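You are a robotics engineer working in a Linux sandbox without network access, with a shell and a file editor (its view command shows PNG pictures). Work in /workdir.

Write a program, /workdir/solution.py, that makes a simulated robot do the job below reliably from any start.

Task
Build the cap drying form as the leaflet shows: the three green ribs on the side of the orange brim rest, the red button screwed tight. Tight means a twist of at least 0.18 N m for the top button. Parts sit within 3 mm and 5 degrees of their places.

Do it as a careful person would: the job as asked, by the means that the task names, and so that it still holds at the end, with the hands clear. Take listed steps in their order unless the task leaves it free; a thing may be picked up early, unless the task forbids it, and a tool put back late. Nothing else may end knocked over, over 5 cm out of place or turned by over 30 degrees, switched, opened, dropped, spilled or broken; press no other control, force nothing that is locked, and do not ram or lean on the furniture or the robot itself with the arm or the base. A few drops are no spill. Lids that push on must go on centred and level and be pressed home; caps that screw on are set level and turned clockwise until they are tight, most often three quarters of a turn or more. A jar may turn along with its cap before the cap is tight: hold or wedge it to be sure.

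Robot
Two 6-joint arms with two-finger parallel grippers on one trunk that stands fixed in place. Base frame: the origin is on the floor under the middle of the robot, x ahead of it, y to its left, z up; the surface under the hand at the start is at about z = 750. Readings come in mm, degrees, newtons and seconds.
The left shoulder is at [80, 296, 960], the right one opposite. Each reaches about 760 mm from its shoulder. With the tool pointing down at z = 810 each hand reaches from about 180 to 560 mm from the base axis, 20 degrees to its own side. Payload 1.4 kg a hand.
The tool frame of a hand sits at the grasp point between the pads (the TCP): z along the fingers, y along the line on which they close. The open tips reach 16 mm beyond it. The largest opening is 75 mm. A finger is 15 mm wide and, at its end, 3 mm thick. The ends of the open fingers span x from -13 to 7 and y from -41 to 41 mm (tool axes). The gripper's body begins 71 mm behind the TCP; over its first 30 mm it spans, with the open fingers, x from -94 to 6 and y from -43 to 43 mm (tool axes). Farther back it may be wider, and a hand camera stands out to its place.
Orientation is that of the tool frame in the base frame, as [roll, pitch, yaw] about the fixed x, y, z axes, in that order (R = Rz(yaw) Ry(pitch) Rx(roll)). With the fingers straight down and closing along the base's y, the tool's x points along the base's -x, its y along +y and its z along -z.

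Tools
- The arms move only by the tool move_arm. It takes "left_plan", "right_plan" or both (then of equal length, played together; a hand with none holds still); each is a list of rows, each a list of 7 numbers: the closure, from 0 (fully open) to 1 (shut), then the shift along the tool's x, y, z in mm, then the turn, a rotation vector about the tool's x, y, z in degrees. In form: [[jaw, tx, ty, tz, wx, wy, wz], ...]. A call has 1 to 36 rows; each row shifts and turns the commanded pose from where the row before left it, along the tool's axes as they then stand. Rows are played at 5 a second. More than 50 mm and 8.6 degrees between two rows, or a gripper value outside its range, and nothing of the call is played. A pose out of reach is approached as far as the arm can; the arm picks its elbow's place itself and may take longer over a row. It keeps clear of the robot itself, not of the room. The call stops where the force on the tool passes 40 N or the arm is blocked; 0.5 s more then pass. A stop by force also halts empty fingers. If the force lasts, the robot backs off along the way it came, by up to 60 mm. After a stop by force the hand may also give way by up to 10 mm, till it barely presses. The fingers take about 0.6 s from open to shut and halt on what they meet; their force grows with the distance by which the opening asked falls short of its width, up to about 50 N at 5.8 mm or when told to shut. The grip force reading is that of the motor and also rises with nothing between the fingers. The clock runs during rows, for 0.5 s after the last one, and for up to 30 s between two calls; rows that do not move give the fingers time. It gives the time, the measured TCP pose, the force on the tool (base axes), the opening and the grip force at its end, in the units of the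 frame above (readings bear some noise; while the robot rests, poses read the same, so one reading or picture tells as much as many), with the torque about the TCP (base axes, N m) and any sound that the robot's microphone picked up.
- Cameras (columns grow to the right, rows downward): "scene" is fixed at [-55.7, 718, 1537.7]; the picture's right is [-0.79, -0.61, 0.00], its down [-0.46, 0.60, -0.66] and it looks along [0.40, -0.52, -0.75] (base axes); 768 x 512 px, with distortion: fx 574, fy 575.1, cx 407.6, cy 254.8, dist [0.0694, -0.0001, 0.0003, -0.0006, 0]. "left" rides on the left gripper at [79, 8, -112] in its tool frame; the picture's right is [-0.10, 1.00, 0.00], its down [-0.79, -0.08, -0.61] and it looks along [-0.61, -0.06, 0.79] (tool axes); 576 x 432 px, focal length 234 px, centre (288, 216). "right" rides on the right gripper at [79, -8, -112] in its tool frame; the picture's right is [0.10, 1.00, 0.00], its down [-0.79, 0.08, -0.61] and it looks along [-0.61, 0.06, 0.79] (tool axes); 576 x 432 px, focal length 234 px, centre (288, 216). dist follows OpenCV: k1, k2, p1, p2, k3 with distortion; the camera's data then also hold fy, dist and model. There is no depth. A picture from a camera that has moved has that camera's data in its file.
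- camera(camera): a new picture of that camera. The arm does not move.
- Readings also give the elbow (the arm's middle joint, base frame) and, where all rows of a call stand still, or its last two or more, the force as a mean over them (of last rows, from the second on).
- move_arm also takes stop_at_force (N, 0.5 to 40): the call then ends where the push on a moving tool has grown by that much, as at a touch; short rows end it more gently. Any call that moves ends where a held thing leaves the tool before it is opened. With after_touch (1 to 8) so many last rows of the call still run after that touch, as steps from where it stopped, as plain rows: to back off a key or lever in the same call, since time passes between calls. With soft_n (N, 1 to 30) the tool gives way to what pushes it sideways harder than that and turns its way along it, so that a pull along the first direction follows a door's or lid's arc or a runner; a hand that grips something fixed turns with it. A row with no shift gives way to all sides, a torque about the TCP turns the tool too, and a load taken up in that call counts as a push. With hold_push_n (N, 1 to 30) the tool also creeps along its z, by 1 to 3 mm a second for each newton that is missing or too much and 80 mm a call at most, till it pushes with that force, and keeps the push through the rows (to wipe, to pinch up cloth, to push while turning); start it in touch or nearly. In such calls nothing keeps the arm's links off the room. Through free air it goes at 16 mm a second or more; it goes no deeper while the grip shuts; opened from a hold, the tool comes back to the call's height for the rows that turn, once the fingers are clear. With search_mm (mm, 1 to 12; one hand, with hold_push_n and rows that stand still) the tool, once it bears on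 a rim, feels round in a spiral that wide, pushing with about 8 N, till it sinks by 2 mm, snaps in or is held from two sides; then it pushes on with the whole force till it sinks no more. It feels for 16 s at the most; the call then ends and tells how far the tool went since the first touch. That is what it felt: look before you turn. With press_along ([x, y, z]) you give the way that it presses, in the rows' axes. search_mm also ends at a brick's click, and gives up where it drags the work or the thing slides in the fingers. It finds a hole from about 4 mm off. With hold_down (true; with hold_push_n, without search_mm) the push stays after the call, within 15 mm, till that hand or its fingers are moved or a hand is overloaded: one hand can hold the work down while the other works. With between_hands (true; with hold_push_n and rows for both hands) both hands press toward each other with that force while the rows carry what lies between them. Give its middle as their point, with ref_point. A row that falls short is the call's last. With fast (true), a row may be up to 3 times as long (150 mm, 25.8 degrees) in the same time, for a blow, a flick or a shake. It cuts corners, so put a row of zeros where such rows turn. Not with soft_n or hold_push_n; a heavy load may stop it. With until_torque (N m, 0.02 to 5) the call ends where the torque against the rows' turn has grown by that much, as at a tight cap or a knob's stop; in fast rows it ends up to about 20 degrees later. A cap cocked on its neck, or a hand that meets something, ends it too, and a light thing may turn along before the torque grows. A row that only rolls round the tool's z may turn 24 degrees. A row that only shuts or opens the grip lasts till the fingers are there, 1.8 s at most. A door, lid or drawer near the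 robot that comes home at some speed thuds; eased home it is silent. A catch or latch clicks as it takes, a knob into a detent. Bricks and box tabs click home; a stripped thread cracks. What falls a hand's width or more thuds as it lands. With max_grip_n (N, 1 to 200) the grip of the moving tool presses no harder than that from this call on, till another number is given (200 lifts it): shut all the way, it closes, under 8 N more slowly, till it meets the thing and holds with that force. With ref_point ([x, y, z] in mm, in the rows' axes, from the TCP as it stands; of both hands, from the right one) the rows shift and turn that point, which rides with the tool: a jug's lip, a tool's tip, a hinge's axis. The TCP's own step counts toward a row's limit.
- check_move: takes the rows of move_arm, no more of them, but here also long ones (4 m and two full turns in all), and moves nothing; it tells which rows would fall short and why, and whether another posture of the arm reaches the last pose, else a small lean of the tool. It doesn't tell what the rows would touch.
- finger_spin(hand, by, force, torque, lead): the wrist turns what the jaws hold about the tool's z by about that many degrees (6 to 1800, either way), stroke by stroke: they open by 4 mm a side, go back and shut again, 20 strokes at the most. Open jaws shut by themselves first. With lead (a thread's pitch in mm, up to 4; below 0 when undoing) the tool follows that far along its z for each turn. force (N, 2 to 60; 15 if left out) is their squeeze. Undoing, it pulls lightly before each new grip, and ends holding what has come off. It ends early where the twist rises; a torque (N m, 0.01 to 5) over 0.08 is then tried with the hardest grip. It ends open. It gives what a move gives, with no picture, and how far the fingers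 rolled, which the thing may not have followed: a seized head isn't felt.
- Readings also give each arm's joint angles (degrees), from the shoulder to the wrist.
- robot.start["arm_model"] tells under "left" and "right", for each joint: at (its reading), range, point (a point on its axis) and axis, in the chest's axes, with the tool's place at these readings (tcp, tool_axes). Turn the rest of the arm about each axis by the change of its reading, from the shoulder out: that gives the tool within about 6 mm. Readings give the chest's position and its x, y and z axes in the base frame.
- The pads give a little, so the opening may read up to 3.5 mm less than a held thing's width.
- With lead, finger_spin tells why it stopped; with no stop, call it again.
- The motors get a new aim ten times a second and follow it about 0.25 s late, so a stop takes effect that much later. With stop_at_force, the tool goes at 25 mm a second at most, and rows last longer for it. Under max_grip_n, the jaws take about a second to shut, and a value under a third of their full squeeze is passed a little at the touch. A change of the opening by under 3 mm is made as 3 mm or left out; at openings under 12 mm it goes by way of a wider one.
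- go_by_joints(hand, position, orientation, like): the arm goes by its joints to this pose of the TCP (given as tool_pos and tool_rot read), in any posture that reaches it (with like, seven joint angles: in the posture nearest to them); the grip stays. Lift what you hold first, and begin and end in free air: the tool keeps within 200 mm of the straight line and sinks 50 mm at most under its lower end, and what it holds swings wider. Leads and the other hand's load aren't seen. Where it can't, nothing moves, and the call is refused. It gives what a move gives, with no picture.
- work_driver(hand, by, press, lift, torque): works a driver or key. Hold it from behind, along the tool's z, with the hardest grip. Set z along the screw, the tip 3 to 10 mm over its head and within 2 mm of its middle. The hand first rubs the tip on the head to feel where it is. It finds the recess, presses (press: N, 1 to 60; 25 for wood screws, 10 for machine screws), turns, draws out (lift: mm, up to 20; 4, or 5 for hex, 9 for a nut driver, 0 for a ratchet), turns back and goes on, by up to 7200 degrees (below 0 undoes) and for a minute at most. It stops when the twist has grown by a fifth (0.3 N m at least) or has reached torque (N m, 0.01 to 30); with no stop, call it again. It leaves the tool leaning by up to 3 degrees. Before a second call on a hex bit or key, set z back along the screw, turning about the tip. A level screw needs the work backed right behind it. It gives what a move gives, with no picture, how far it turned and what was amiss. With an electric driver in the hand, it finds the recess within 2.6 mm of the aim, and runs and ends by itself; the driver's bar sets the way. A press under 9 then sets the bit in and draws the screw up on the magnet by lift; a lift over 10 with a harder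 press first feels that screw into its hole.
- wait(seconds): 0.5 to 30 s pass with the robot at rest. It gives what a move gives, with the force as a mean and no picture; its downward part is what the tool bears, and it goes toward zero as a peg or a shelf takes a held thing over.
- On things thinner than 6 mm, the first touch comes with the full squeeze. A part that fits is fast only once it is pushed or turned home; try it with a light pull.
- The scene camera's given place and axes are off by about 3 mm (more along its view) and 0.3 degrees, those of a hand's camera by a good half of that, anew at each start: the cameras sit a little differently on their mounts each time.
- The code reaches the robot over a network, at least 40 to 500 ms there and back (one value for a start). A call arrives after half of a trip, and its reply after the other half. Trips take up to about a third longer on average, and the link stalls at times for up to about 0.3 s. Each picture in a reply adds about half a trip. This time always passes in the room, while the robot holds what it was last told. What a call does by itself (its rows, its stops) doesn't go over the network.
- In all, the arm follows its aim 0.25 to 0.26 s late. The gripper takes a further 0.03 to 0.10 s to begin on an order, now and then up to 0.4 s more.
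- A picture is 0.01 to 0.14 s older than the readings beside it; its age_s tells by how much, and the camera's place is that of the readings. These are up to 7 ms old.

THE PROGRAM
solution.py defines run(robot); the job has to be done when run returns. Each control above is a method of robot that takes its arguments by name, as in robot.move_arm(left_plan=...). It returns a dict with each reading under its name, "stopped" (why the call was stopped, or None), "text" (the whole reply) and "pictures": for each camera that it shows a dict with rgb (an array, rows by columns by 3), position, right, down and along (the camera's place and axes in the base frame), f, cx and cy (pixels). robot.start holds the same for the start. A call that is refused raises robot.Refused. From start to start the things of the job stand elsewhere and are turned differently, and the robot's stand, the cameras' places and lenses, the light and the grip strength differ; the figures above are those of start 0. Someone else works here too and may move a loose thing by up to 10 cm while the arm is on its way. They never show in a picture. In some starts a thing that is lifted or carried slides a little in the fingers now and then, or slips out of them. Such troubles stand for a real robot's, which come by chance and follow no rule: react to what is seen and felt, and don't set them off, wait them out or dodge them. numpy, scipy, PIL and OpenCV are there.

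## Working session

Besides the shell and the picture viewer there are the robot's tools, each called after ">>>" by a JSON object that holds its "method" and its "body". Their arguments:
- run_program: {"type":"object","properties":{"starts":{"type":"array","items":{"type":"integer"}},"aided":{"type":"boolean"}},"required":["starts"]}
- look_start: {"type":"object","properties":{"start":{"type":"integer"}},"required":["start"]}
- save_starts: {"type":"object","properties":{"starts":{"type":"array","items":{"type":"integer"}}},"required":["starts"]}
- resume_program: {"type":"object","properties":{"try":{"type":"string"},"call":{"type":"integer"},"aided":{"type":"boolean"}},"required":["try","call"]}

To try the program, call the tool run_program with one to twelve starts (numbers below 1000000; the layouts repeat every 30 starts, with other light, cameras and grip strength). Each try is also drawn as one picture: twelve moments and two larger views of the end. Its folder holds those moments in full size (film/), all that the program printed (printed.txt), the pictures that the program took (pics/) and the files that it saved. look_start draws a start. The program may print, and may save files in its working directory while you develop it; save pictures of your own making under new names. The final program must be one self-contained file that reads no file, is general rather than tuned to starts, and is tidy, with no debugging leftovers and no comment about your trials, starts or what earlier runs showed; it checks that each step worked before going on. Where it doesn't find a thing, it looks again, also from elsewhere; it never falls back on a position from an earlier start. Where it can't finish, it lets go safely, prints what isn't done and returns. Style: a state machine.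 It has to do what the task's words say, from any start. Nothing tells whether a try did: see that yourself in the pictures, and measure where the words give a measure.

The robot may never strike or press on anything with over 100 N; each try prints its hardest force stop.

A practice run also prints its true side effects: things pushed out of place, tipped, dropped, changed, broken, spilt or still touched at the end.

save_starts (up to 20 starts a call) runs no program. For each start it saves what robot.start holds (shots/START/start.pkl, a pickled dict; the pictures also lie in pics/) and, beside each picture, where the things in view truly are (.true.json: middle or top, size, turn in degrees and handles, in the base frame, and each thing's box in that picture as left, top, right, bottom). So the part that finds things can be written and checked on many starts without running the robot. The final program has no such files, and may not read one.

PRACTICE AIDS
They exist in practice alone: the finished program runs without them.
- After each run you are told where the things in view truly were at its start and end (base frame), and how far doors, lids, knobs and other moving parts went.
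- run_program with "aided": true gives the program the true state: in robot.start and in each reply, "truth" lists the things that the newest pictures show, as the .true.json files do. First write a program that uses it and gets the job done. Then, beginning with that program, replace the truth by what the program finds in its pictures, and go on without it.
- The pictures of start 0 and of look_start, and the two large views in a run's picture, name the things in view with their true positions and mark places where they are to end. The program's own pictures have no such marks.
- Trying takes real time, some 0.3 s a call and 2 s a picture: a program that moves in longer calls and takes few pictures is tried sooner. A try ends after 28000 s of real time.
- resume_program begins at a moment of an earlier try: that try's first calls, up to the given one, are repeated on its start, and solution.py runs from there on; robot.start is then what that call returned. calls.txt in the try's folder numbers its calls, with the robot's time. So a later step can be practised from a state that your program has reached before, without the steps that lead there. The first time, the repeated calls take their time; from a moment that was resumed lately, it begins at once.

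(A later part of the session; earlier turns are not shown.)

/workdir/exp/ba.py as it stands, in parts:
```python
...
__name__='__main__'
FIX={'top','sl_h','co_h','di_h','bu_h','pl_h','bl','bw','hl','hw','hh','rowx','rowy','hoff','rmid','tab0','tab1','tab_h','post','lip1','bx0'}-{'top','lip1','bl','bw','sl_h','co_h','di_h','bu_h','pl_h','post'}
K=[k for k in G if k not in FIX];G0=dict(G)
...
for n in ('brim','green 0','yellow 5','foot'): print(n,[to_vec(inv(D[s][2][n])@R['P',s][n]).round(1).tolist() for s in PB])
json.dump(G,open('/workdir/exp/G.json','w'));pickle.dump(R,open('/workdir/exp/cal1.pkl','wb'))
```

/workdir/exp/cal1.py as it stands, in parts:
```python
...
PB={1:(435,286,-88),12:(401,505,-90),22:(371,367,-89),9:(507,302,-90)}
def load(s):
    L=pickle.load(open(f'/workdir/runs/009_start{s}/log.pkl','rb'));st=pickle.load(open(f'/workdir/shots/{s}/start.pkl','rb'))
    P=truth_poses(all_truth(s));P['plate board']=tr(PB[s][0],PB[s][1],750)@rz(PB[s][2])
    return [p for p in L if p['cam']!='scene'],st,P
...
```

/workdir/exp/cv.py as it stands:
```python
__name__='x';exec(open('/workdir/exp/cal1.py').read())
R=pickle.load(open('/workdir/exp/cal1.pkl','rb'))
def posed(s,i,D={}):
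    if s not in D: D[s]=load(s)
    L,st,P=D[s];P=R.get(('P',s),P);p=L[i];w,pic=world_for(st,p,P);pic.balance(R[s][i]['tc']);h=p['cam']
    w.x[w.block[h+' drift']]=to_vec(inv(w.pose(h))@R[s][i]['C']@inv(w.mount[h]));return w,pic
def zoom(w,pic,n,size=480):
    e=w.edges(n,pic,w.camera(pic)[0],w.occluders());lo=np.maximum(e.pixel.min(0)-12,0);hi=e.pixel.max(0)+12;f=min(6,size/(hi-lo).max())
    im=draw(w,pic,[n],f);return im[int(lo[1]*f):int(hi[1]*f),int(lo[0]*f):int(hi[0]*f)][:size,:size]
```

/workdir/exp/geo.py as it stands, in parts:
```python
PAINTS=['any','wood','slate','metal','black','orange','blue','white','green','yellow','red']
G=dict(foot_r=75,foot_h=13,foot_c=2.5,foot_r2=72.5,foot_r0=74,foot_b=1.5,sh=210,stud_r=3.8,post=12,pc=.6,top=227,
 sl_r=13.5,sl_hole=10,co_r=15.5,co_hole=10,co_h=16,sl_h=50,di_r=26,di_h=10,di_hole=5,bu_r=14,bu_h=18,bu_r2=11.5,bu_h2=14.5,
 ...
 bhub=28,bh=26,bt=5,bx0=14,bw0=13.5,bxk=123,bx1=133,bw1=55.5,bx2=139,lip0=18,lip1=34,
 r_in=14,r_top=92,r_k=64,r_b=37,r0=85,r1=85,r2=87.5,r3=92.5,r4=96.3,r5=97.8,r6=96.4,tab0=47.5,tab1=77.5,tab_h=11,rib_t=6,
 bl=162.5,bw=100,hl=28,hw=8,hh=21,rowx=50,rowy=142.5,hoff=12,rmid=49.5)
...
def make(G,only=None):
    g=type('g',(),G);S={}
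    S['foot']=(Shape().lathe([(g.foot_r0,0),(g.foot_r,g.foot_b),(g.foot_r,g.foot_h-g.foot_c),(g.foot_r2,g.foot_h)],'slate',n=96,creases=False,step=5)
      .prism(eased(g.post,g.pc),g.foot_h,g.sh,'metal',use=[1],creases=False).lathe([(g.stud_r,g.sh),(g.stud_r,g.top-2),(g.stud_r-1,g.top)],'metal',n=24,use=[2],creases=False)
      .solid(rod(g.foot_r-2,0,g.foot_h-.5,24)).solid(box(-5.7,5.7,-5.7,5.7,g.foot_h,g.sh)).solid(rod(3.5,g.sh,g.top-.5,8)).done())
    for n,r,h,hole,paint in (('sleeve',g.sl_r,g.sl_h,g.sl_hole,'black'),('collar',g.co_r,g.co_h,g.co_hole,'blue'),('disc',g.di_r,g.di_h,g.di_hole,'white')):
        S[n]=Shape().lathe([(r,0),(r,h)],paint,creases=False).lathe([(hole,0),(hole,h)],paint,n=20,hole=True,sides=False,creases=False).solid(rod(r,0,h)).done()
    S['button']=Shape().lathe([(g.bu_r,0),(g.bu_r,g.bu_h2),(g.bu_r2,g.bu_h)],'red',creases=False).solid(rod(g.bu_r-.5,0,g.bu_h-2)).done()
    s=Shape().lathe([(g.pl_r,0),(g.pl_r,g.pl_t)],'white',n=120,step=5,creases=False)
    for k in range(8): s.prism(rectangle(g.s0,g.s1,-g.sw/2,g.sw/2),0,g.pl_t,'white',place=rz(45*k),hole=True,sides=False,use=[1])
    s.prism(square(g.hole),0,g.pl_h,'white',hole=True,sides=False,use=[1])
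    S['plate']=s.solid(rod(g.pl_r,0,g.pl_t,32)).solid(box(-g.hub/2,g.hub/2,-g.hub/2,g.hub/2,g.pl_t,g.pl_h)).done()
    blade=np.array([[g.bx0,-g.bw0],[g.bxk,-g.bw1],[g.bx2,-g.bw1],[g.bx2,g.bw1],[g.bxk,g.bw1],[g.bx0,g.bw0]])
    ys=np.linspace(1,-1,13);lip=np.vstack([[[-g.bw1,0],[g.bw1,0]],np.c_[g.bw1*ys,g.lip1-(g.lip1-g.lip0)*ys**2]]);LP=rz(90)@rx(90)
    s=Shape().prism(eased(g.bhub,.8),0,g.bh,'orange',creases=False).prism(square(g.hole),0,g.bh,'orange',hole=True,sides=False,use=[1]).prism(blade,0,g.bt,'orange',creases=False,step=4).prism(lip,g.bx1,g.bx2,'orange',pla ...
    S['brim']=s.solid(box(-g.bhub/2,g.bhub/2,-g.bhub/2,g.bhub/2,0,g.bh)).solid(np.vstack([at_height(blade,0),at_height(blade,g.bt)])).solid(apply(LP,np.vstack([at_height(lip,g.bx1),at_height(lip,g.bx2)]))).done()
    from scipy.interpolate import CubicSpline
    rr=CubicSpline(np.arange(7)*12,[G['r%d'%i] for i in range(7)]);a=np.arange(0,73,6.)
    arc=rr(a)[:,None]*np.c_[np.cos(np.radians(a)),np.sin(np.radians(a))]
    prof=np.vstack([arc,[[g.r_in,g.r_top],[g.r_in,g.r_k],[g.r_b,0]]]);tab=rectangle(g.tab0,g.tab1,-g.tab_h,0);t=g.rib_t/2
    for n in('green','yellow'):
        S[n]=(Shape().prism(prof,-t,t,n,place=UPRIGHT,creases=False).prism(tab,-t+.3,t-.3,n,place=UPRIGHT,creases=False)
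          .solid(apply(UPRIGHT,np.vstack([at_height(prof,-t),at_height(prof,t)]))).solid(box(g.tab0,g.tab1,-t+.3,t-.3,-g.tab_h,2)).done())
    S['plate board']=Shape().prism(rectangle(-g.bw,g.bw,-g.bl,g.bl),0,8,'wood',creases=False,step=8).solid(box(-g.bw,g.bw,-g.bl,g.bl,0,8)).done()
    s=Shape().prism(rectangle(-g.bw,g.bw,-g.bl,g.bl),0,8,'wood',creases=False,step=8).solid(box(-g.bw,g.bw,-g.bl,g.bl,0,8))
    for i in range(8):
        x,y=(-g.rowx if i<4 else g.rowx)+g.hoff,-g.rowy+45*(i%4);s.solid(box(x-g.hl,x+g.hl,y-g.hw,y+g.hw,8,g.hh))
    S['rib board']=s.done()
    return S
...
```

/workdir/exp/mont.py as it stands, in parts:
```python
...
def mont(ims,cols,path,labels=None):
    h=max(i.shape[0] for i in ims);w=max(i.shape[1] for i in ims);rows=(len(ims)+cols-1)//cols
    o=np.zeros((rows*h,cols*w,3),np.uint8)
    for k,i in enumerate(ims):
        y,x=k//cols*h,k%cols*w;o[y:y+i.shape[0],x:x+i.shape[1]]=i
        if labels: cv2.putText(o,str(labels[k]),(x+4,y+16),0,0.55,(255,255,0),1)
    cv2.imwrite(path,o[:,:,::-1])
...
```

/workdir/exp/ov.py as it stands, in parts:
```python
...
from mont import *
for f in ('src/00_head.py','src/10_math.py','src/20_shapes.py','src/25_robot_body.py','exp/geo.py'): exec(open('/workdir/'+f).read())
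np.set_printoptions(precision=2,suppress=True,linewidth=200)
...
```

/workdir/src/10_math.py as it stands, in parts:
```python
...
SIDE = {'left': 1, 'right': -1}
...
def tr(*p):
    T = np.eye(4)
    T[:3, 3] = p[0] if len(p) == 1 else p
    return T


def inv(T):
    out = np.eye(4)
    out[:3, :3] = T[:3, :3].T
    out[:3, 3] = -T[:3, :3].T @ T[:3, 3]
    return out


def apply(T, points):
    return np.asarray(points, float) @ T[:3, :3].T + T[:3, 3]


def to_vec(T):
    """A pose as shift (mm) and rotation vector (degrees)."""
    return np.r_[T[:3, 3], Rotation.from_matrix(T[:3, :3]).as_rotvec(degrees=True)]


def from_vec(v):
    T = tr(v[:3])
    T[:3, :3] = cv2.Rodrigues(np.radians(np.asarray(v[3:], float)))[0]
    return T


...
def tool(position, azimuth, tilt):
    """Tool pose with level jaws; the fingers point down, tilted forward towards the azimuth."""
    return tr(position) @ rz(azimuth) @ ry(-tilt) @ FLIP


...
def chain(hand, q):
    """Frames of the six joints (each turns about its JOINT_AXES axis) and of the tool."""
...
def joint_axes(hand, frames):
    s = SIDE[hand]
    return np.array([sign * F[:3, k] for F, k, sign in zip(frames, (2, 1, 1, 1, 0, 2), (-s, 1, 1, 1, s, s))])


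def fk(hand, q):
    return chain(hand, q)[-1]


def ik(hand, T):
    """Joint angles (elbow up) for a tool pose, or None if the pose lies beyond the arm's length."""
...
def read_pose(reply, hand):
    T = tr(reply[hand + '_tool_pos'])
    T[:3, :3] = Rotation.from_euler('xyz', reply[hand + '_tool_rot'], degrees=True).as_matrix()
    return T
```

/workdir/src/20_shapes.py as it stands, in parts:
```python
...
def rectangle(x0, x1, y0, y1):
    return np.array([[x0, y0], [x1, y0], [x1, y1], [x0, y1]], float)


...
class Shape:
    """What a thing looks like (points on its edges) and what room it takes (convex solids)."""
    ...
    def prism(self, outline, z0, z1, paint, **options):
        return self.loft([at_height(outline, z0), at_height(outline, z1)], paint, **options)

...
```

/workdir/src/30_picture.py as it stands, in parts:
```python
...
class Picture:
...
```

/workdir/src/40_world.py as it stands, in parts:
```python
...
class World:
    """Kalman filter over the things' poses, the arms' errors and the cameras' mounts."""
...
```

View /workdir/v/a.png

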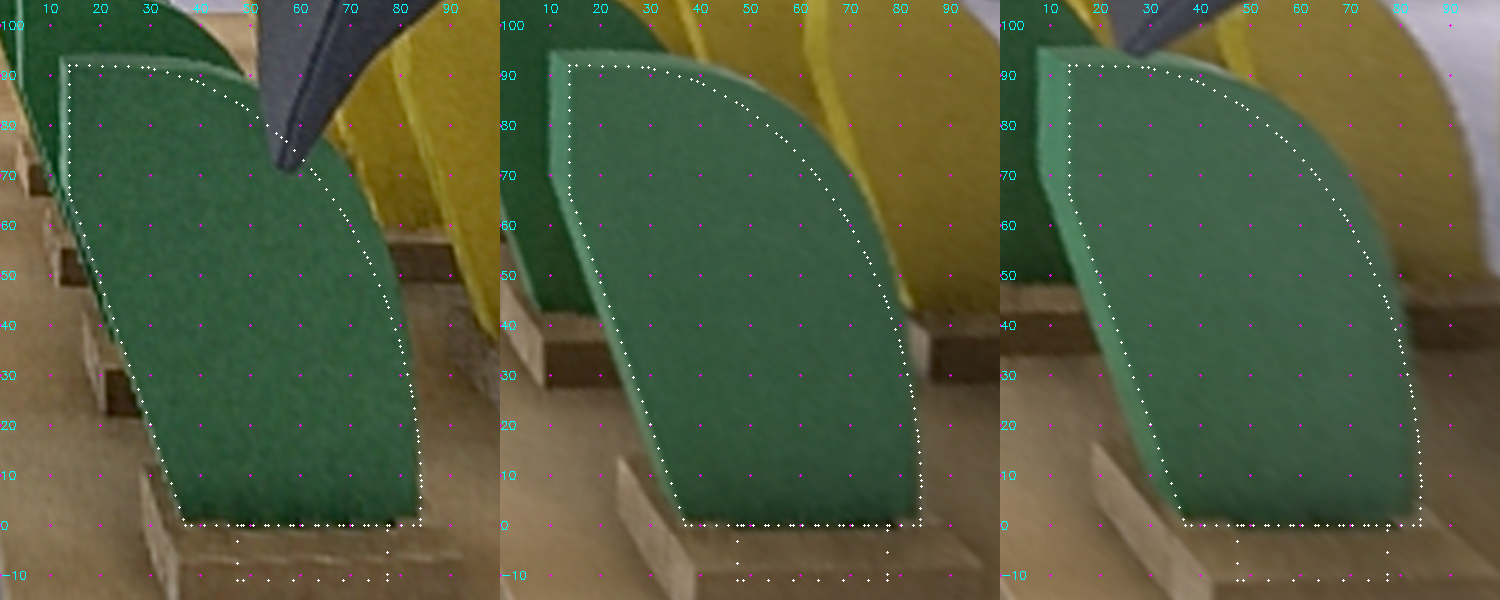

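```bash
cd /workdir; python3 - <<'E'
import json
s=open('exp/geo.py').read()
a=s.index("    from scipy.interpolate");b=s.index("        S[n]=(Shape().prism(prof")
s=s[:a]+'''    tab=rectangle(g.tab0,g.tab1,-g.tab_h,0);t=g.rib_t/2
    for n in('green','yellow'):
        a=np.radians(np.arange(0,91,6.));k=G['n_'+n];d=np.c_[np.cos(a),np.sin(a)].clip(0)
        arc=d/(d**k).sum(1)[:,None]**(1/k)*[g.r_out-g.r_in,g.r_top]+[g.r_in,0]
        prof=np.vstack([arc,[[g.r_in,g.r_k],[g.r_b,0]]])
'''+s[b:]
s=s.replace("r0=85,r1=85,r2=87.5,r3=92.5,r4=96.3,r5=97.8,r6=96.4,","r_out=84,n_green=2.8,n_yellow=2.3,")
s=s.replace("[(g.foot_r0,0),(g.foot_r,g.foot_b),(g.foot_r,g.foot_h","[(g.foot_r,g.foot_b),(g.foot_r,g.foot_h").replace("foot_r0=74,","")
open('exp/geo.py','w').write(s)
G=json.load(open('exp/G.json'))
for k in ['r%d'%i for i in range(7)]+['foot_r0']: G.pop(k)
G.update(post=12,pc=.45,bu_r2=10.5,bu_h2=14.5)
json.dump(G,open('exp/G.json','w'))
s=open('exp/ba.py').read().replace("-{'top','lip1','bl','bw','sl_h','co_h','di_h','bu_h','pl_h','post'}","-{'top','lip1','bl','bw','sl_h','co_h','di_h','bu_h','pl_h'}")
open('exp/ba.py','w').write(s)
E
export OMP_NUM_THREADS=1 OPENBLAS_NUM_THREADS=1; time python3 exp/ba.py 2 1.5 1 1
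cat > /tmp/a.py <<'E'
exec(open('/workdir/exp/cv.py').read())
ims=[];lab=[]
for n in ('foot','brim','button','disc','sleeve','green 0'):
    c=[]
    for s in PB:
        for i,r in enumerate(R[s]):
            v=apply(inv(r['C'])@R['P',s][n],[0,0,200 if n=='foot' else 10])
            if r.get('quality',0)>.6 and v[2]>0 and abs(v[0]/v[2])<.9 and -.75<v[1]/v[2]<-.25: c.append((v[2],s,i))
    for _,s,i in sorted(c)[:8:7]:
        w,pic=posed(s,i);ims.append(zoom(w,pic,n,400));lab.append((s,i))
mont(ims,4,'v/a.png',lab)
E
python3 /tmp/a.py
```

```text
{'brim': 0.82, 'plate': 0.93, 'foot': 0.78, 'plate board': 0.88, 'disc': 0.87, 'green': 0.76, 'yellow': 0.82, 'sleeve': 0.94, 'collar': 0.93, 'button': 0.92, 'rib board': 0.84}
{'brim': 0.82, 'plate': 0.93, 'foot': 0.84, 'plate board': 0.89, 'disc': 0.89, 'green': 0.89, 'yellow': 0.88, 'sleeve': 0.94, 'collar': 0.93, 'button': 0.93, 'rib board': 0.85}
{'brim': 0.83, 'plate': 0.94, 'foot': 0.85, 'plate board': 0.9, 'disc': 0.91, 'green': 0.9, 'yellow': 0.87, 'sleeve': 0.94, 'collar': 0.93, 'button': 0.94, 'rib board': 0.85}
{'brim': 0.83, 'plate': 0.94, 'foot': 0.85, 'plate board': 0.9, 'disc': 0.91, 'green': 0.9, 'yellow': 0.87, 'sleeve': 0.94, 'collar': 0.93, 'button': 0.94, 'rib board': 0.85}
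foot_r=75.05±0.03, foot_h=16.07±0.09, foot_c=3.34±0.09, foot_r2=71.97±0.11, foot_b=1.79±0.05, sh=209.21±0.08, stud_r=3.77±0.02, pc=0.18±0.03, top=227.30±0.08, sl_r=13.92±0.02, sl_hole=9.56±0.04, co_r=15.98±0.03, co_hole=9.41±0.03, co_h=15.36±0.04, sl_h=49.28±0.04, di_r=25.85±0.01, di_h=9.45±0.03, di_hole=4.68±0.03, bu_r=13.77±0.03, bu_h=17.36±0.13, bu_r2=9.10±0.23, bu_h2=14.25±0.05, pl_r=88.95±0.03, pl_t=12.08±0.03, s0=50.15±0.03, s1=81.78±0.04, sw=6.25±0.03, hub=28.00±2.00, pl_h=36.08±0.04, hole=12.25±0.04, bhub=29.42±0.04, bh=21.54±0.04, bt=3.73±0.07, bw0=13.66±0.04, bxk=125.11±0.12, bx1=132.68±0.07, bw1=55.86±0.04, bx2=138.36±0.06, lip0=15.92±0.10, lip1=32.34±0.09, r_in=14.38±0.10, r_top=92.53±0.04, r_k=65.92±0.05, r_b=36.94±0.10, r_out=83.95±0.10, n_green=2.98±0.00, n_yellow=2.19±0.00, rib_t=5.90±0.01, bl=162.25±0.04, bw=99.67±0.03
{'any': 0.0, 'wood': -0.27, 'slate': -0.15, 'metal': -0.22, 'black': -0.2, 'orange': -0.22, 'blue': -0.23, 'white': 0.04, 'green': -0.11, 'yellow': -0.04, 'red': -0.19}
good [np.int64(115), np.int64(108), np.int64(114), np.int64(113)]
brim [[1.3, 0.2, 0.1, -0.0, -0.0, -0.1], [0.9, -0.3, 0.1, -0.0, 0.1, 0.3], [1.3, -0.4, 0.0, -0.0, 0.1, 0.2], [0.6, 0.0, 0.1, -0.1, -0.1, 0.1]]
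green 0 [[0.1, 0.1, -0.5, -0.1, -0.2, -0.0], [-0.3, 0.1, -0.5, -0.2, -0.1, 0.2], [0.0, -0.0, -0.3, -0.1, -0.1, 0.0], [0.3, 0.0, -0.6, -0.1, -0.2, -0.1]]
yellow 5 [[-0.3, 0.0, -0.3, -0.1, -0.3, 0.1], [0.2, -0.4, -0.2, -0.2, -0.5, -0.0], [-0.3, 0.0, 0.0, -0.1, -0.2, 0.0], [-0.3, -0.1, 0.0, -0.2, -0.1, 0.1]]
foot [[-0.2, 0.3, -0.0, 0.0, 0.0, 0.8], [-0.2, 0.2, 0.0, 0.1, 0.0, 0.3], [0.5, -0.2, -0.0, -0.1, 0.0, 0.1], [0.1, 0.0, -0.0, -0.1, 0.0, -0.1]]
real	1m25.445s
user	2m22.929s
sys	0m1.916s
```

View /workdir/v/a.png

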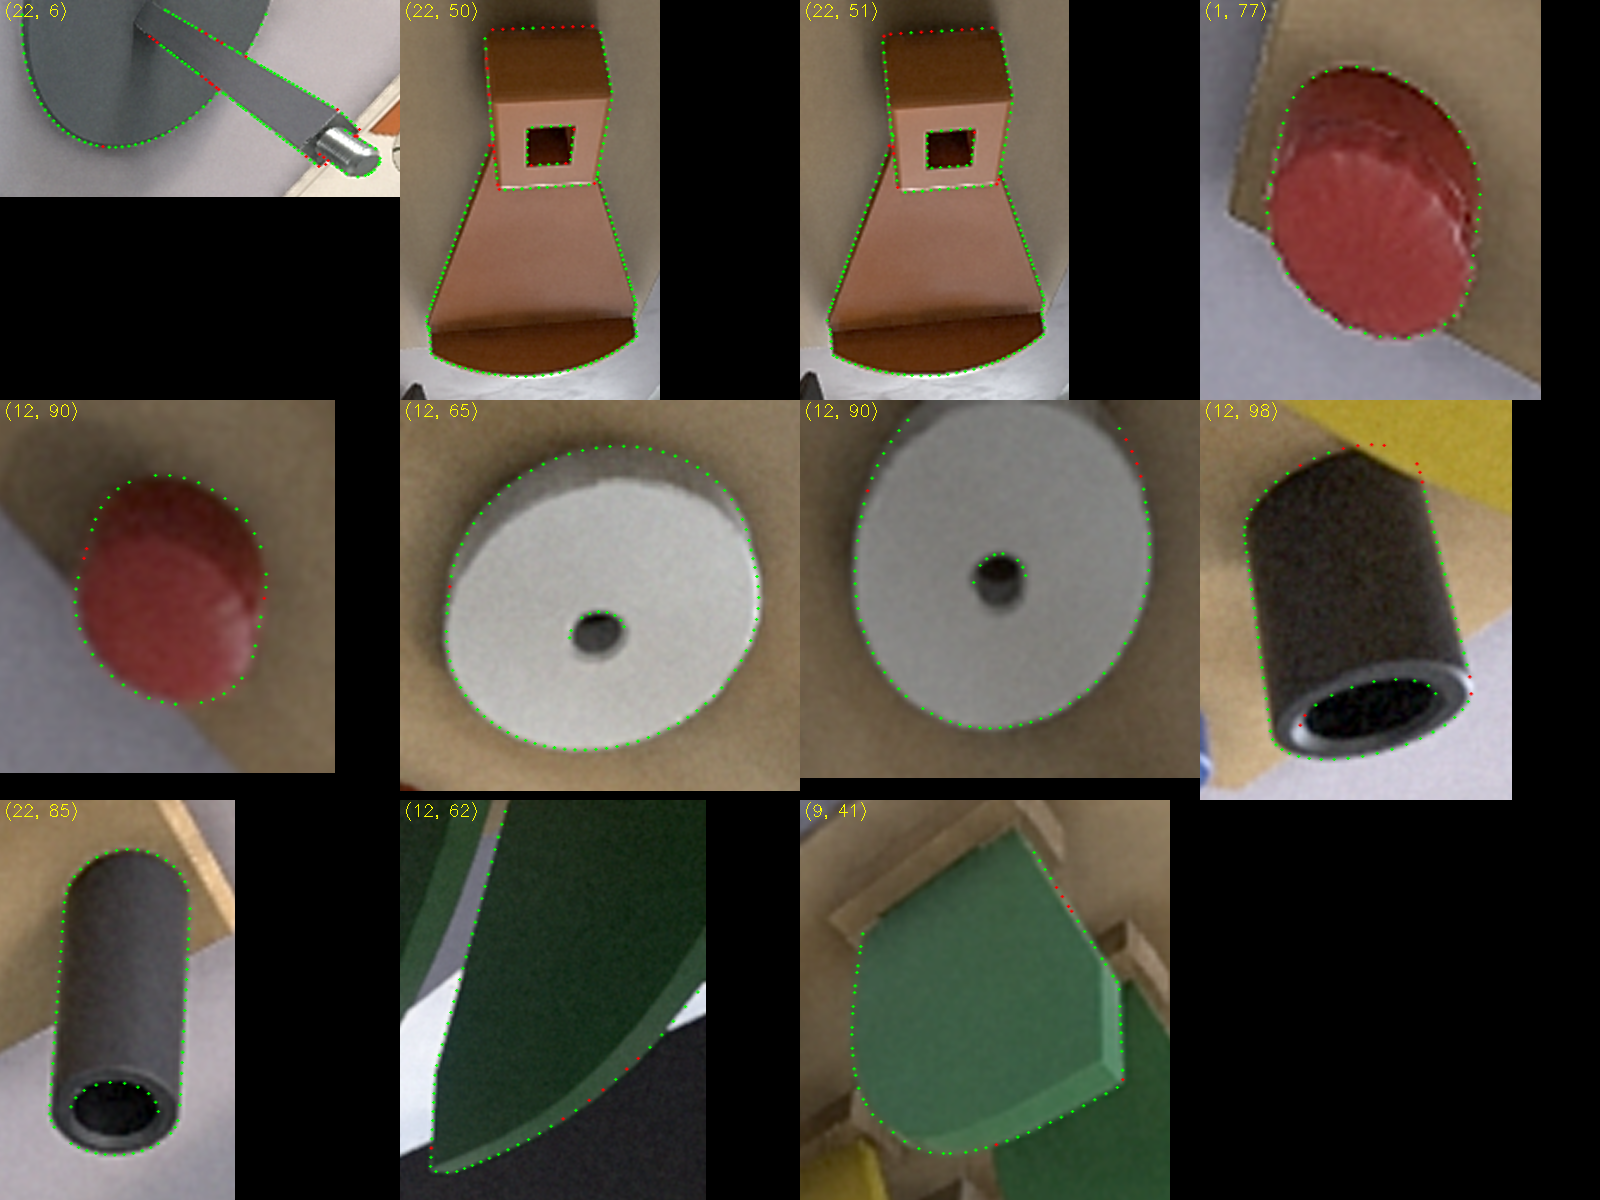

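```bash
cd /workdir; cat > exp/arm.py <<'E'
exec(open('/workdir/exp/cv.py').read())
from scipy.optimize import least_squares
data={}
for s in PB:
    L,st,P=load(s);w=World(st)
    for h in SIDE:
        rows=[]
        for p,r in zip(L,R[s]):
            if p['cam']!=h or r.get('quality',0)<.62: continue
            Cg=Picture(h,p['pic']).given;q=ik(h,Cg@inv(w.mount[h]));qc=ik(h,p['told'][h])
            rows.append(dict(q=q,qc=qc,C=r['C'],cov=r['cov'],tag=p['tag'],qr=ik(h,read_pose(p['r'],h))))
        data[s,h]=(w.mount[h],rows)
pickle.dump(data,open('/workdir/exp/armdata.pkl','wb'))
E
python3 exp/arm.py; cat > exp/arm2.py <<'E'
exec(open('/workdir/exp/ov.py').read())
from scipy.optimize import least_squares
data=pickle.load(open('/workdir/exp/armdata.pkl','rb'))
MASS=[(1,1.0,[0,0,132]),(2,1.0,[120,0,50]),(3,.45,[20,0,-50]),(4,.4,[0,0,0]),(5,.7,[-5,0,-70])]
def grav(h,q):
    F=chain(h,q);ax=joint_axes(h,F);t=np.zeros(6)
    for k,m,c in MASS:
        p=apply(F[k],c)
        for j in range(k+1): t[j]+=np.cross(p-F[j][:3,3],[0,0,-9.81*m])@ax[j]/1000
    return t
def fit(h,mount,rows,terms,verbose=True):
    B=[np.concatenate([t(h,r) for t in terms],1) for r in rows];n=B[0].shape[1];W=[np.linalg.cholesky(np.linalg.inv(r['cov']+np.diag([.1]*3+[.03]*3)**2+np.diag([.5]*3+[.1]*3)**2)).T for r in rows]
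    def err(x): return np.array([to_vec(inv(from_vec(x[n+6:n+12]*0)@tr(x[n+6:n+9])@fk(h,r['q']+b@x[:n])@mount@from_vec(x[n:n+6]))@r['C']) for r,b in zip(rows,B)])
    f=lambda x:np.r_[np.concatenate([w@e for w,e in zip(W,err(x))]),x[:n]/5,x[n:n+3]/2,x[n+3:n+6]/.3,x[n+6:n+9]/1.,x[n+9:]]
    x=least_squares(f,np.zeros(n+12),loss='soft_l1',f_scale=2).x;E=err(x)
    if verbose: print(h,len(rows),'rms',1.48*np.median(abs(E),0),'\n  ',x[:n],'mount',x[n:n+6],x[n+6:n+9])
    return x,E
I6=np.eye(6)
off=lambda h,r:I6
gr=lambda h,r:np.diag(grav(h,r['q']))[:,1:]
gsign=lambda h,r:np.diag(np.tanh(grav(h,r['q'])/.1))[:,1:]
lag=lambda h,r:np.diag(r['qc']-r['q'])
lin=lambda h,r:np.diag((r['q']-[20,20,90,60,90,0])/57.3)
if __name__=='__main__':
  for nm,terms in (('off',[off]),('off+gr',[off,gr]),('off+gr+lag',[off,gr,lag]),('off+gr+lin',[off,gr,lin])):
    print(nm)
    for (s,h),(m,rows) in list(data.items())[:4]: fit(h,m,rows,terms)
E
time python3 exp/arm2.py
```

```text
off
left 57 rms [0.45 0.55 0.43 0.24 0.2  0.2 ] 
   [-0.16 -0.08  0.38  1.26 -0.66 -1.5 ] mount [-1.53 -0.13 -0.92 -0.04 -0.05  0.06] [ 8.71  0.57 -0.77]
right 58 rms [0.66 0.98 0.36 0.15 0.17 0.22] 
   [-0.43 -0.49  1.09  1.86 -1.06 -0.91] mount [ 1.93  2.15 -0.24  0.    0.01 -0.11] [10.19  1.2  -1.36]
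left 58 rms [0.57 0.69 0.69 0.21 0.19 0.22] 
   [ 0.23  0.17 -0.13  0.9   0.04 -3.  ] mount [ 1.37  0.63 -1.66  0.12  0.16  0.05] [ 1.52 -0.04 -0.69]
right 50 rms [0.67 0.76 0.81 0.18 0.18 0.14] 
   [-0.05  0.3   0.24  4.04  0.61 -4.08] mount [0.15 0.04 0.58 0.35 0.23 0.14] [14.99  1.99 -4.32]
off+gr
left 57 rms [0.37 0.52 0.47 0.23 0.18 0.1 ] 
   [-0.22 -0.75 -0.65  1.41 -0.65 -1.54  0.06  0.16  0.46  0.93 -1.06] mount [-1.65 -1.24  0.05 -0.23 -0.06  0.06] [ 8.91  0.06 -1.01]
right 58 rms [0.55 0.68 0.3  0.09 0.2  0.25] 
   [-0.36 -0.62  1.    1.95 -0.91 -0.84  0.01 -0.05  0.74  1.5   0.38] mount [ 1.75  0.43  1.18 -0.31  0.06 -0.06] [10.15  1.07 -1.11]
left 58 rms [0.62 0.57 0.5  0.1  0.17 0.11] 
   [ 0.26 -0.76 -0.07  0.91  0.08 -2.95  0.07  0.02  0.48  0.35 -0.5 ] mount [ 1.2   0.51 -1.6   0.01  0.15  0.06] [ 2.68  0.03 -1.61]
right 50 rms [0.66 0.83 0.68 0.17 0.17 0.14] 
   [-0.03  0.61  0.36  3.99  0.61 -4.07 -0.02 -0.04  0.1   0.24 -0.35] mount [ 0.22 -0.3   0.8   0.31  0.21  0.13] [14.86  1.62 -3.6 ]
off+gr+lag
left 57 rms [0.4  0.46 0.44 0.2  0.13 0.13] 
   [-0.3  -0.75 -0.72  1.44 -0.63 -1.59  0.07  0.16  0.41  0.79 -1.1  -0.32 -0.06  0.01 -0.02  0.03 -0.17] mount [-1.53 -1.1  -0.12 -0.18 -0.06  0.05] [ 8.64  0.06 -1.35]
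right 58 rms [0.32 0.76 0.25 0.09 0.13 0.24] 
   [-0.4  -0.42  0.5   1.89 -0.91 -0.89  0.01  0.02  0.7   1.42  0.48 -0.53 -0.03 -0.02 -0.01 -0.1  -0.1 ] mount [ 1.58  1.06  1.14 -0.27  0.08 -0.04] [ 9.1   1.28 -1.24]
left 58 rms [0.49 0.47 0.35 0.09 0.1  0.13] 
   [ 0.26 -0.65 -0.07  1.02  0.11 -2.97  0.06 -0.01  0.45  0.14 -0.48 -0.39 -0.07 -0.09 -0.07 -0.18 -0.08] mount [ 1.29  1.22 -1.43  0.02  0.14  0.04] [ 2.12 -0.04 -2.5 ]
right 50 rms [0.7  1.13 0.73 0.13 0.14 0.11] 
   [-0.04  0.71  0.18  4.11  0.6  -4.07 -0.02 -0.04  0.07 -0.13  0.03 -0.53 -0.08 -0.06 -0.06 -0.2  -0.11] mount [0.18 0.35 0.28 0.31 0.18 0.11] [14.72  1.22 -4.58]
off+gr+lin
left 57 rms [0.33 0.46 0.44 0.24 0.17 0.08] 
   [-0.2  -2.23  0.57  1.25 -0.63 -1.54  0.24 -0.05  0.66  1.2  -1.09  0.   -1.34 -0.05  0.09  0.18 -0.04] mount [-1.53 -0.88 -0.24 -0.19 -0.07  0.04] [ 8.95  0.08 -1.37]
right 58 rms [0.49 0.75 0.36 0.09 0.18 0.25] 
   [-0.36 -1.63  1.75  1.86 -0.91 -0.84  0.13 -0.18  0.54  3.36  0.31 -0.02 -0.9  -0.11 -0.23  0.89 -0.15] mount [ 1.76  0.81  0.61 -0.15  0.08 -0.04] [10.09  1.01 -1.61]
left 58 rms [0.62 0.5  0.42 0.12 0.13 0.15] 
   [ 0.27  0.25 -0.23  0.58  0.09 -2.92 -0.05  0.09  0.53  3.91 -0.4  -0.05  0.68 -0.07  0.08  1.44 -0.02] mount [ 1.22  0.47 -1.71  0.05  0.14  0.05] [ 2.43  0.16 -0.44]
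right 50 rms [0.82 0.9  0.46 0.15 0.12 0.11] 
   [ 0.09  1.43 -0.41  3.56  0.64 -4.09 -0.1   0.11  0.25 -4.24 -0.53 -0.26  0.36 -0.15  0.11 -1.48 -0.2 ] mount [ 0.49 -0.44  0.54  0.43  0.29  0.16] [14.74  0.98 -2.38]
real	0m32.129s
user	0m39.651s
sys	0m0.046s
```

```bash
cd /workdir; sed -i 's#x\[n+6:n+9\]/1\.#x[n+6:n+9]/12.#' exp/arm2.py; cat > /tmp/a.py <<'E'
__name__='x';exec(open('/workdir/exp/arm2.py').read())
sg=lambda h,r:np.diag(np.tanh((r['qc']-r['q'])/.15))
for (s,h),(m,rows) in data.items():
    x,E=fit(h,m,rows,[off,gr,sg])
    if s==1:
        # tool-point residuals of small moves
        n=len(x)-12
        for r,e in zip(rows,E):
            if r['tag']!='far' and h=='left':
                F=from_vec(e);print(r['tag'],r['qc']-r['q'],r['q']-r['qr'],'tcp err',to_vec(m@F@inv(m)))
E
python3 /tmp/a.py
```

```text
left 57 rms [0.34 0.51 0.42 0.24 0.14 0.11] 
   [-0.31 -0.81 -0.64  1.53 -0.65 -1.57  0.07  0.14  0.41  0.89 -1.09 -0.14 -0.03  0.01 -0.01 -0.01 -0.04] mount [-1.62 -0.74 -0.29 -0.2  -0.05  0.06] [ 8.91  0.02 -2.08]
settle [-0.44  0.39 -0.32  0.36  0.08 -0.54] [ 0.28 -0.28  0.22 -0.11 -0.15  0.29] tcp err [ 0.03  0.27 -0.83 -0.17 -0.2  -0.  ]
settle [-0.23  0.07 -0.39  0.27  0.06 -0.62] [ 0.15 -0.45  0.5  -0.38 -0.19  0.36] tcp err [-0.54  0.38 -0.29 -0.09 -0.2   0.05]
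settle [-0.24  0.1  -0.25  0.52  0.03 -0.55] [ 0.14 -0.41  0.43 -0.39 -0.18  0.43] tcp err [ 0.26  0.16 -0.92 -0.17 -0.21 -0.05]
settle [-0.14 -0.04 -0.58  0.45  0.18 -0.35] [ 0.27 -0.3   0.21 -0.15 -0.09  0.35] tcp err [-0.54  0.2  -0.48 -0.19 -0.18  0.09]
step [-0.2   0.09 -0.09  0.    0.19 -0.38] [ 0.16 -0.28  0.24 -0.12 -0.09  0.31] tcp err [-0.06 -0.14 -0.64 -0.1  -0.19 -0.05]
step [-0.17  0.15  0.05 -0.25  0.2  -0.37] [ 0.19 -0.29  0.23 -0.14 -0.1   0.32] tcp err [-0.35 -0.11 -0.61 -0.08 -0.19 -0.03]
step [-0.16  0.3  -0.14 -0.17  0.19 -0.34] [ 0.17 -0.39  0.4  -0.22 -0.09  0.27] tcp err [-0.35 -0.06 -0.39 -0.07 -0.19 -0.06]
step [-0.18  0.41  0.09 -0.13  0.2  -0.35] [ 0.2  -0.42  0.38 -0.26 -0.09  0.39] tcp err [-0.49  0.08 -0.78 -0.1  -0.18 -0.05]
settle [-0.35 -0.11  0.22  0.4  -0.17 -0.48] [ 0.25 -0.01 -0.2  -0.14 -0.07  0.39] tcp err [ 0.62  0.06  0.19 -0.02  0.46 -0.02]
settle [-0.35 -0.23  0.28  0.36  0.04 -0.57] [ 0.24 -0.02 -0.12 -0.16 -0.04  0.37] tcp err [-0.24 -0.49  0.94  0.01  0.45  0.06]
settle [-0.42 -0.69  0.16  0.21 -0.13 -0.31] [ 0.17 -0.02 -0.16 -0.14 -0.04  0.42] tcp err [ 0.52 -0.13  0.73  0.05  0.46 -0.03]
settle [-0.32 -0.12  0.06  0.26 -0.05 -0.51] [ 0.22 -0.08 -0.08 -0.2  -0.1   0.42] tcp err [ 0.78  0.03  0.65 -0.04  0.48 -0.01]
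step [-0.34 -0.11  0.62 -0.15 -0.05 -0.52] [ 0.23 -0.04 -0.16 -0.1  -0.07  0.37] tcp err [ 0.86  0.19  0.51 -0.09  0.44 -0.  ]
step [-0.33 -0.09  0.18  0.01 -0.07 -0.52] [ 0.24 -0.06 -0.03 -0.22 -0.06  0.4 ] tcp err [ 0.47  0.06  0.33 -0.02  0.49 -0.  ]
step [-0.37 -0.07  0.31 -0.02 -0.07 -0.54] [ 0.19 -0.09 -0.02 -0.22 -0.1   0.37] tcp err [ 0.8   0.19  0.18 -0.04  0.48 -0.04]
step [-0.33 -0.08  0.41 -0.15 -0.08 -0.53] [ 0.27 -0.12  0.04 -0.32 -0.05  0.44] tcp err [ 0.44 -0.06  0.18 -0.02  0.49 -0.01]
settle [-0.3  -0.29  0.29 -0.39 -0.26 -0.26] [ 0.09 -0.17  0.01  0.18  0.12  0.07] tcp err [ 0.16 -0.45 -0.26  0.11 -0.1   0.13]
settle [-0.32 -0.02  0.08 -0.29 -0.28 -0.  ] [ 0.17 -0.12 -0.07  0.3   0.27  0.21] tcp err [ 0.14 -0.25  0.09  0.08 -0.1   0.09]
settle [-0.31 -0.26 -0.04  0.   -0.27 -0.21] [ 0.06 -0.2   0.09  0.12  0.11  0.06] tcp err [-0.03 -0.4  -0.13  0.07 -0.08  0.14]
settle [-0.26 -0.06  0.12 -0.55 -0.39 -0.25] [ 0.1  -0.1  -0.16  0.39  0.2   0.19] tcp err [ 0.37 -0.58 -0.1   0.08 -0.07  0.17]
step [-0.3   0.12  0.51 -0.64 -0.4  -0.26] [ 0.11 -0.09 -0.14  0.36  0.16  0.14] tcp err [ 0.1  -0.33 -0.12  0.08 -0.08  0.14]
step [-0.27  0.33  0.83 -0.98 -0.41 -0.26] [ 0.11 -0.08 -0.11  0.25  0.15  0.13] tcp err [ 0.31 -0.41 -0.2   0.09 -0.07  0.16]
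step [-0.31  0.56  0.68 -0.91 -0.43 -0.3 ] [ 0.21 -0.08 -0.12  0.3   0.27  0.23] tcp err [ 0.06 -0.28 -0.07  0.1  -0.1   0.15]
step [-0.28  0.8   0.61 -1.06 -0.37 -0.26] [ 0.07 -0.14 -0.03  0.22  0.16  0.09] tcp err [ 0.04 -0.35 -0.1   0.07 -0.11  0.14]
right 58 rms [0.47 0.69 0.27 0.08 0.14 0.25] 
   [-0.39 -0.42  0.45  2.07 -0.92 -0.85  0.01 -0.01  0.7   1.26  0.19 -0.15 -0.03 -0.02 -0.01 -0.07 -0.1 ] mount [ 1.64  1.35  0.78 -0.26  0.07 -0.05] [ 9.23  1.04 -2.51]
left 58 rms [0.49 0.53 0.33 0.09 0.13 0.13] 
   [ 0.26 -0.75 -0.02  1.09  0.1  -2.97  0.07 -0.02  0.49  0.12 -0.32 -0.13 -0.04 -0.04 -0.02 -0.09 -0.02] mount [ 1.3   1.38 -1.56  0.02  0.14  0.04] [ 2.31 -0.12 -3.12]
right 50 rms [0.69 0.93 0.65 0.14 0.13 0.12] 
   [-0.03  0.6   0.22  4.31  0.59 -4.05 -0.02 -0.08  0.11  0.    0.12 -0.19 -0.06 -0.02 -0.03 -0.1  -0.04] mount [0.04 0.96 0.02 0.3  0.19 0.12] [14.85  1.29 -6.39]
left 57 rms [0.63 0.79 0.66 0.14 0.14 0.24] 
   [-0.6  -0.61 -0.62  1.69 -0.9  -3.78  0.08  0.15  0.54  0.44 -0.78 -0.09 -0.07 -0.02 -0.02  0.03 -0.14] mount [-0.13 -0.7   0.67  0.03 -0.03  0.  ] [ 7.24 -1.91 -1.64]
right 56 rms [0.38 0.42 0.43 0.1  0.09 0.11] 
   [ 1.2  -0.29 -0.27  3.05  3.17  5.66  0.04  0.07  0.35  0.12  0.1  -0.14 -0.04 -0.01 -0.03 -0.06 -0.06] mount [ 1.41  0.13  1.32  0.02 -0.04 -0.09] [14.09 -3.05 -1.28]
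left 58 rms [0.47 0.78 0.63 0.14 0.17 0.2 ] 
   [ 0.01 -0.48 -0.17  1.58 -0.04 -3.91  0.04  0.05  0.56  1.87 -1.51 -0.15 -0.02 -0.06  0.02 -0.12 -0.02] mount [ 1.16 -0.78 -0.91 -0.25 -0.07 -0.11] [ 5.62 -3.67 -2.04]
right 54 rms [0.46 0.63 0.52 0.09 0.09 0.15] 
   [-0.13 -0.2  -0.23  0.09 -0.29 -1.41  0.02  0.01  0.35  0.49  0.27 -0.13 -0.04 -0.03 -0.03 -0.08 -0.07] mount [-1.59 -0.    5.33 -0.31 -0.16 -0.04] [-0.    1.27 -2.15]
```

```bash
cd /workdir; cat > /tmp/a.py <<'E'
exec(open('/workdir/exp/cv.py').read())
for s in PB:
    L,st,P=load(s);w=World(st)
    for h in SIDE:
        E=np.array([to_vec(inv(read_pose(p['r'],h))@Picture(h,p['pic']).given@inv(w.mount[h])) for p in L if p['cam']==h]);print(s,h,E.mean(0),E.std(0),w.mount[h][:3,3])
__name__='x';exec(open('/workdir/exp/arm2.py').read())
gr5=lambda h,r:np.diag(grav(h,r['q']))[:,3:4]
sg1=lambda h,r:np.diag(np.tanh((r['qc']-r['q'])/.15))[:,:1]
for (s,h),(m,rows) in data.items():
    x,E=fit(h,m,rows,[off,gr5,sg1]);n=8
    out=[]
    for T in (tool([350,200*SIDE[h],810],0,0),tool([400,300*SIDE[h],850],0,0),tool([300,150*SIDE[h],1000],0,0)):
        q=ik(h,T);dq=x[:6]+gr5(h,dict(q=q))[:,0]*x[6];out.append((tr(x[n+6:n+9])@fk(h,q+dq))[:3,3]-T[:3,3])
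    print('      nominal',*out)
E
python3 /tmp/a.py
```

```text
1 left [-0.98 -0.38 -0.3  -0.07 -0.09 -0.02] [0.95 0.63 0.62 0.06 0.06 0.04] [  80.04    7.05 -112.56]
1 right [ 0.24 -0.33  0.7  -0.11 -0.01 -0.03] [0.28 0.51 0.28 0.05 0.06 0.05] [  78.12   -7.43 -112.62]
12 left [ 0.73  0.53  0.26 -0.08 -0.04 -0.02] [0.45 0.84 0.48 0.09 0.08 0.08] [  77.1     7.42 -112.39]
12 right [-0.75  0.36  0.26 -0.08  0.05  0.02] [0.5  0.41 0.4  0.07 0.06 0.06] [  79.5    -7.3  -112.45]
22 left [ 0.53  0.41  0.13  0.09 -0.01  0.  ] [0.74 0.62 0.57 0.06 0.05 0.05] [  78.06    6.53 -112.53]
22 right [ 0.08 -0.3   0.29  0.06  0.03 -0.03] [0.42 0.45 0.42 0.05 0.06 0.05] [  78.67   -7.16 -112.41]
9 left [ 0.38  0.03 -0.31 -0.11 -0.01 -0.  ] [0.56 0.52 0.57 0.06 0.06 0.06] [  78.7     8.68 -112.46]
9 right [-0.18  0.24 -0.05 -0.09 -0.05  0.  ] [0.18 0.43 0.25 0.04 0.04 0.04] [  79.48   -8.07 -112.71]
left 57 rms [0.39 0.43 0.42 0.2  0.16 0.14] 
   [-0.28 -0.06  0.17  1.28 -0.61 -1.49  0.33 -0.13] mount [-1.61 -0.51 -0.73 -0.1  -0.09  0.03] [ 8.47  0.46 -1.16]
      nominal [ 2.3   3.13 -0.17] [ 2.15  1.45 -0.3 ] [ 2.94  4.04 -0.32]
right 58 rms [0.48 0.82 0.25 0.09 0.18 0.26] 
   [-0.4  -0.4   0.43  2.   -0.98 -0.89  0.57 -0.14] mount [ 1.67  2.04  0.04 -0.03  0.07 -0.05] [ 9.16  1.04 -3.44]
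      nominal [-0.88 -1.87 -0.81] [-1.13  0.87 -0.9 ] [-0.36 -3.64 -1.31]
left 58 rms [0.44 0.75 0.71 0.24 0.21 0.18] 
   [ 0.22  0.16 -0.31  0.93  0.06 -3.02  0.42 -0.13] mount [ 1.36  0.94 -1.27  0.09  0.14  0.04] [ 1.18 -0.19 -1.53]
      nominal [-1.35  1.87 -0.71] [-1.25  1.01 -0.64] [-1.66  2.65 -0.45]
right 50 rms [0.63 0.9  0.89 0.18 0.17 0.14] 
   [-0.06  0.33 -0.13  4.35  0.61 -4.07  0.03 -0.18] mount [-0.05  1.26 -0.15  0.36  0.23  0.15] [14.93  1.66 -7.08]
      nominal [-1.73 -8.62 -4.46] [-2.94 -3.54 -4.4 ] [  0.61 -11.37  -4.5 ]
left 57 rms [0.52 1.02 0.89 0.22 0.17 0.38] 
   [-0.64 -0.05  0.22  1.41 -0.97 -3.79  0.79 -0.07] mount [-0.29 -0.73  0.27  0.07 -0.02  0.01] [ 7.28 -1.85 -1.1 ]
      nominal [ 0.5   3.64 -0.1 ] [ 0.05  1.94 -0.36] [ 1.5   4.43 -0.24]
right 56 rms [0.39 0.4  0.43 0.11 0.14 0.17] 
   [ 1.16  0.27  0.18  2.71  3.16  5.63  0.35 -0.14] mount [ 1.43  0.09  1.43  0.09 -0.03 -0.08] [13.06 -3.4   0.44]
      nominal [ 1.23 -6.05  0.2 ] [ 0.35 -1.62  0.8 ] [ 4.11 -8.09 -0.46]
left 58 rms [0.45 0.85 0.59 0.25 0.18 0.19] 
   [ 0.03  0.05 -0.    1.54  0.01 -3.84  0.18 -0.16] mount [ 1.03  0.35 -2.25  0.02 -0.14 -0.16] [ 5.14 -3.32 -2.81]
      nominal [-1.11  1.37 -1.79] [-1.3  -0.55 -1.79] [-0.52  2.51 -1.85]
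right 54 rms [0.48 0.54 0.57 0.1  0.15 0.13] 
   [-0.09  0.03 -0.2   0.04 -0.3  -1.39  0.31 -0.1 ] mount [-1.52  0.43  5.38 -0.21 -0.16 -0.05] [-0.49  0.71 -2.26]
      nominal [ 0.4   0.34 -1.74] [ 0.41  0.   -1.74] [-0.17  0.31 -1.52]
```

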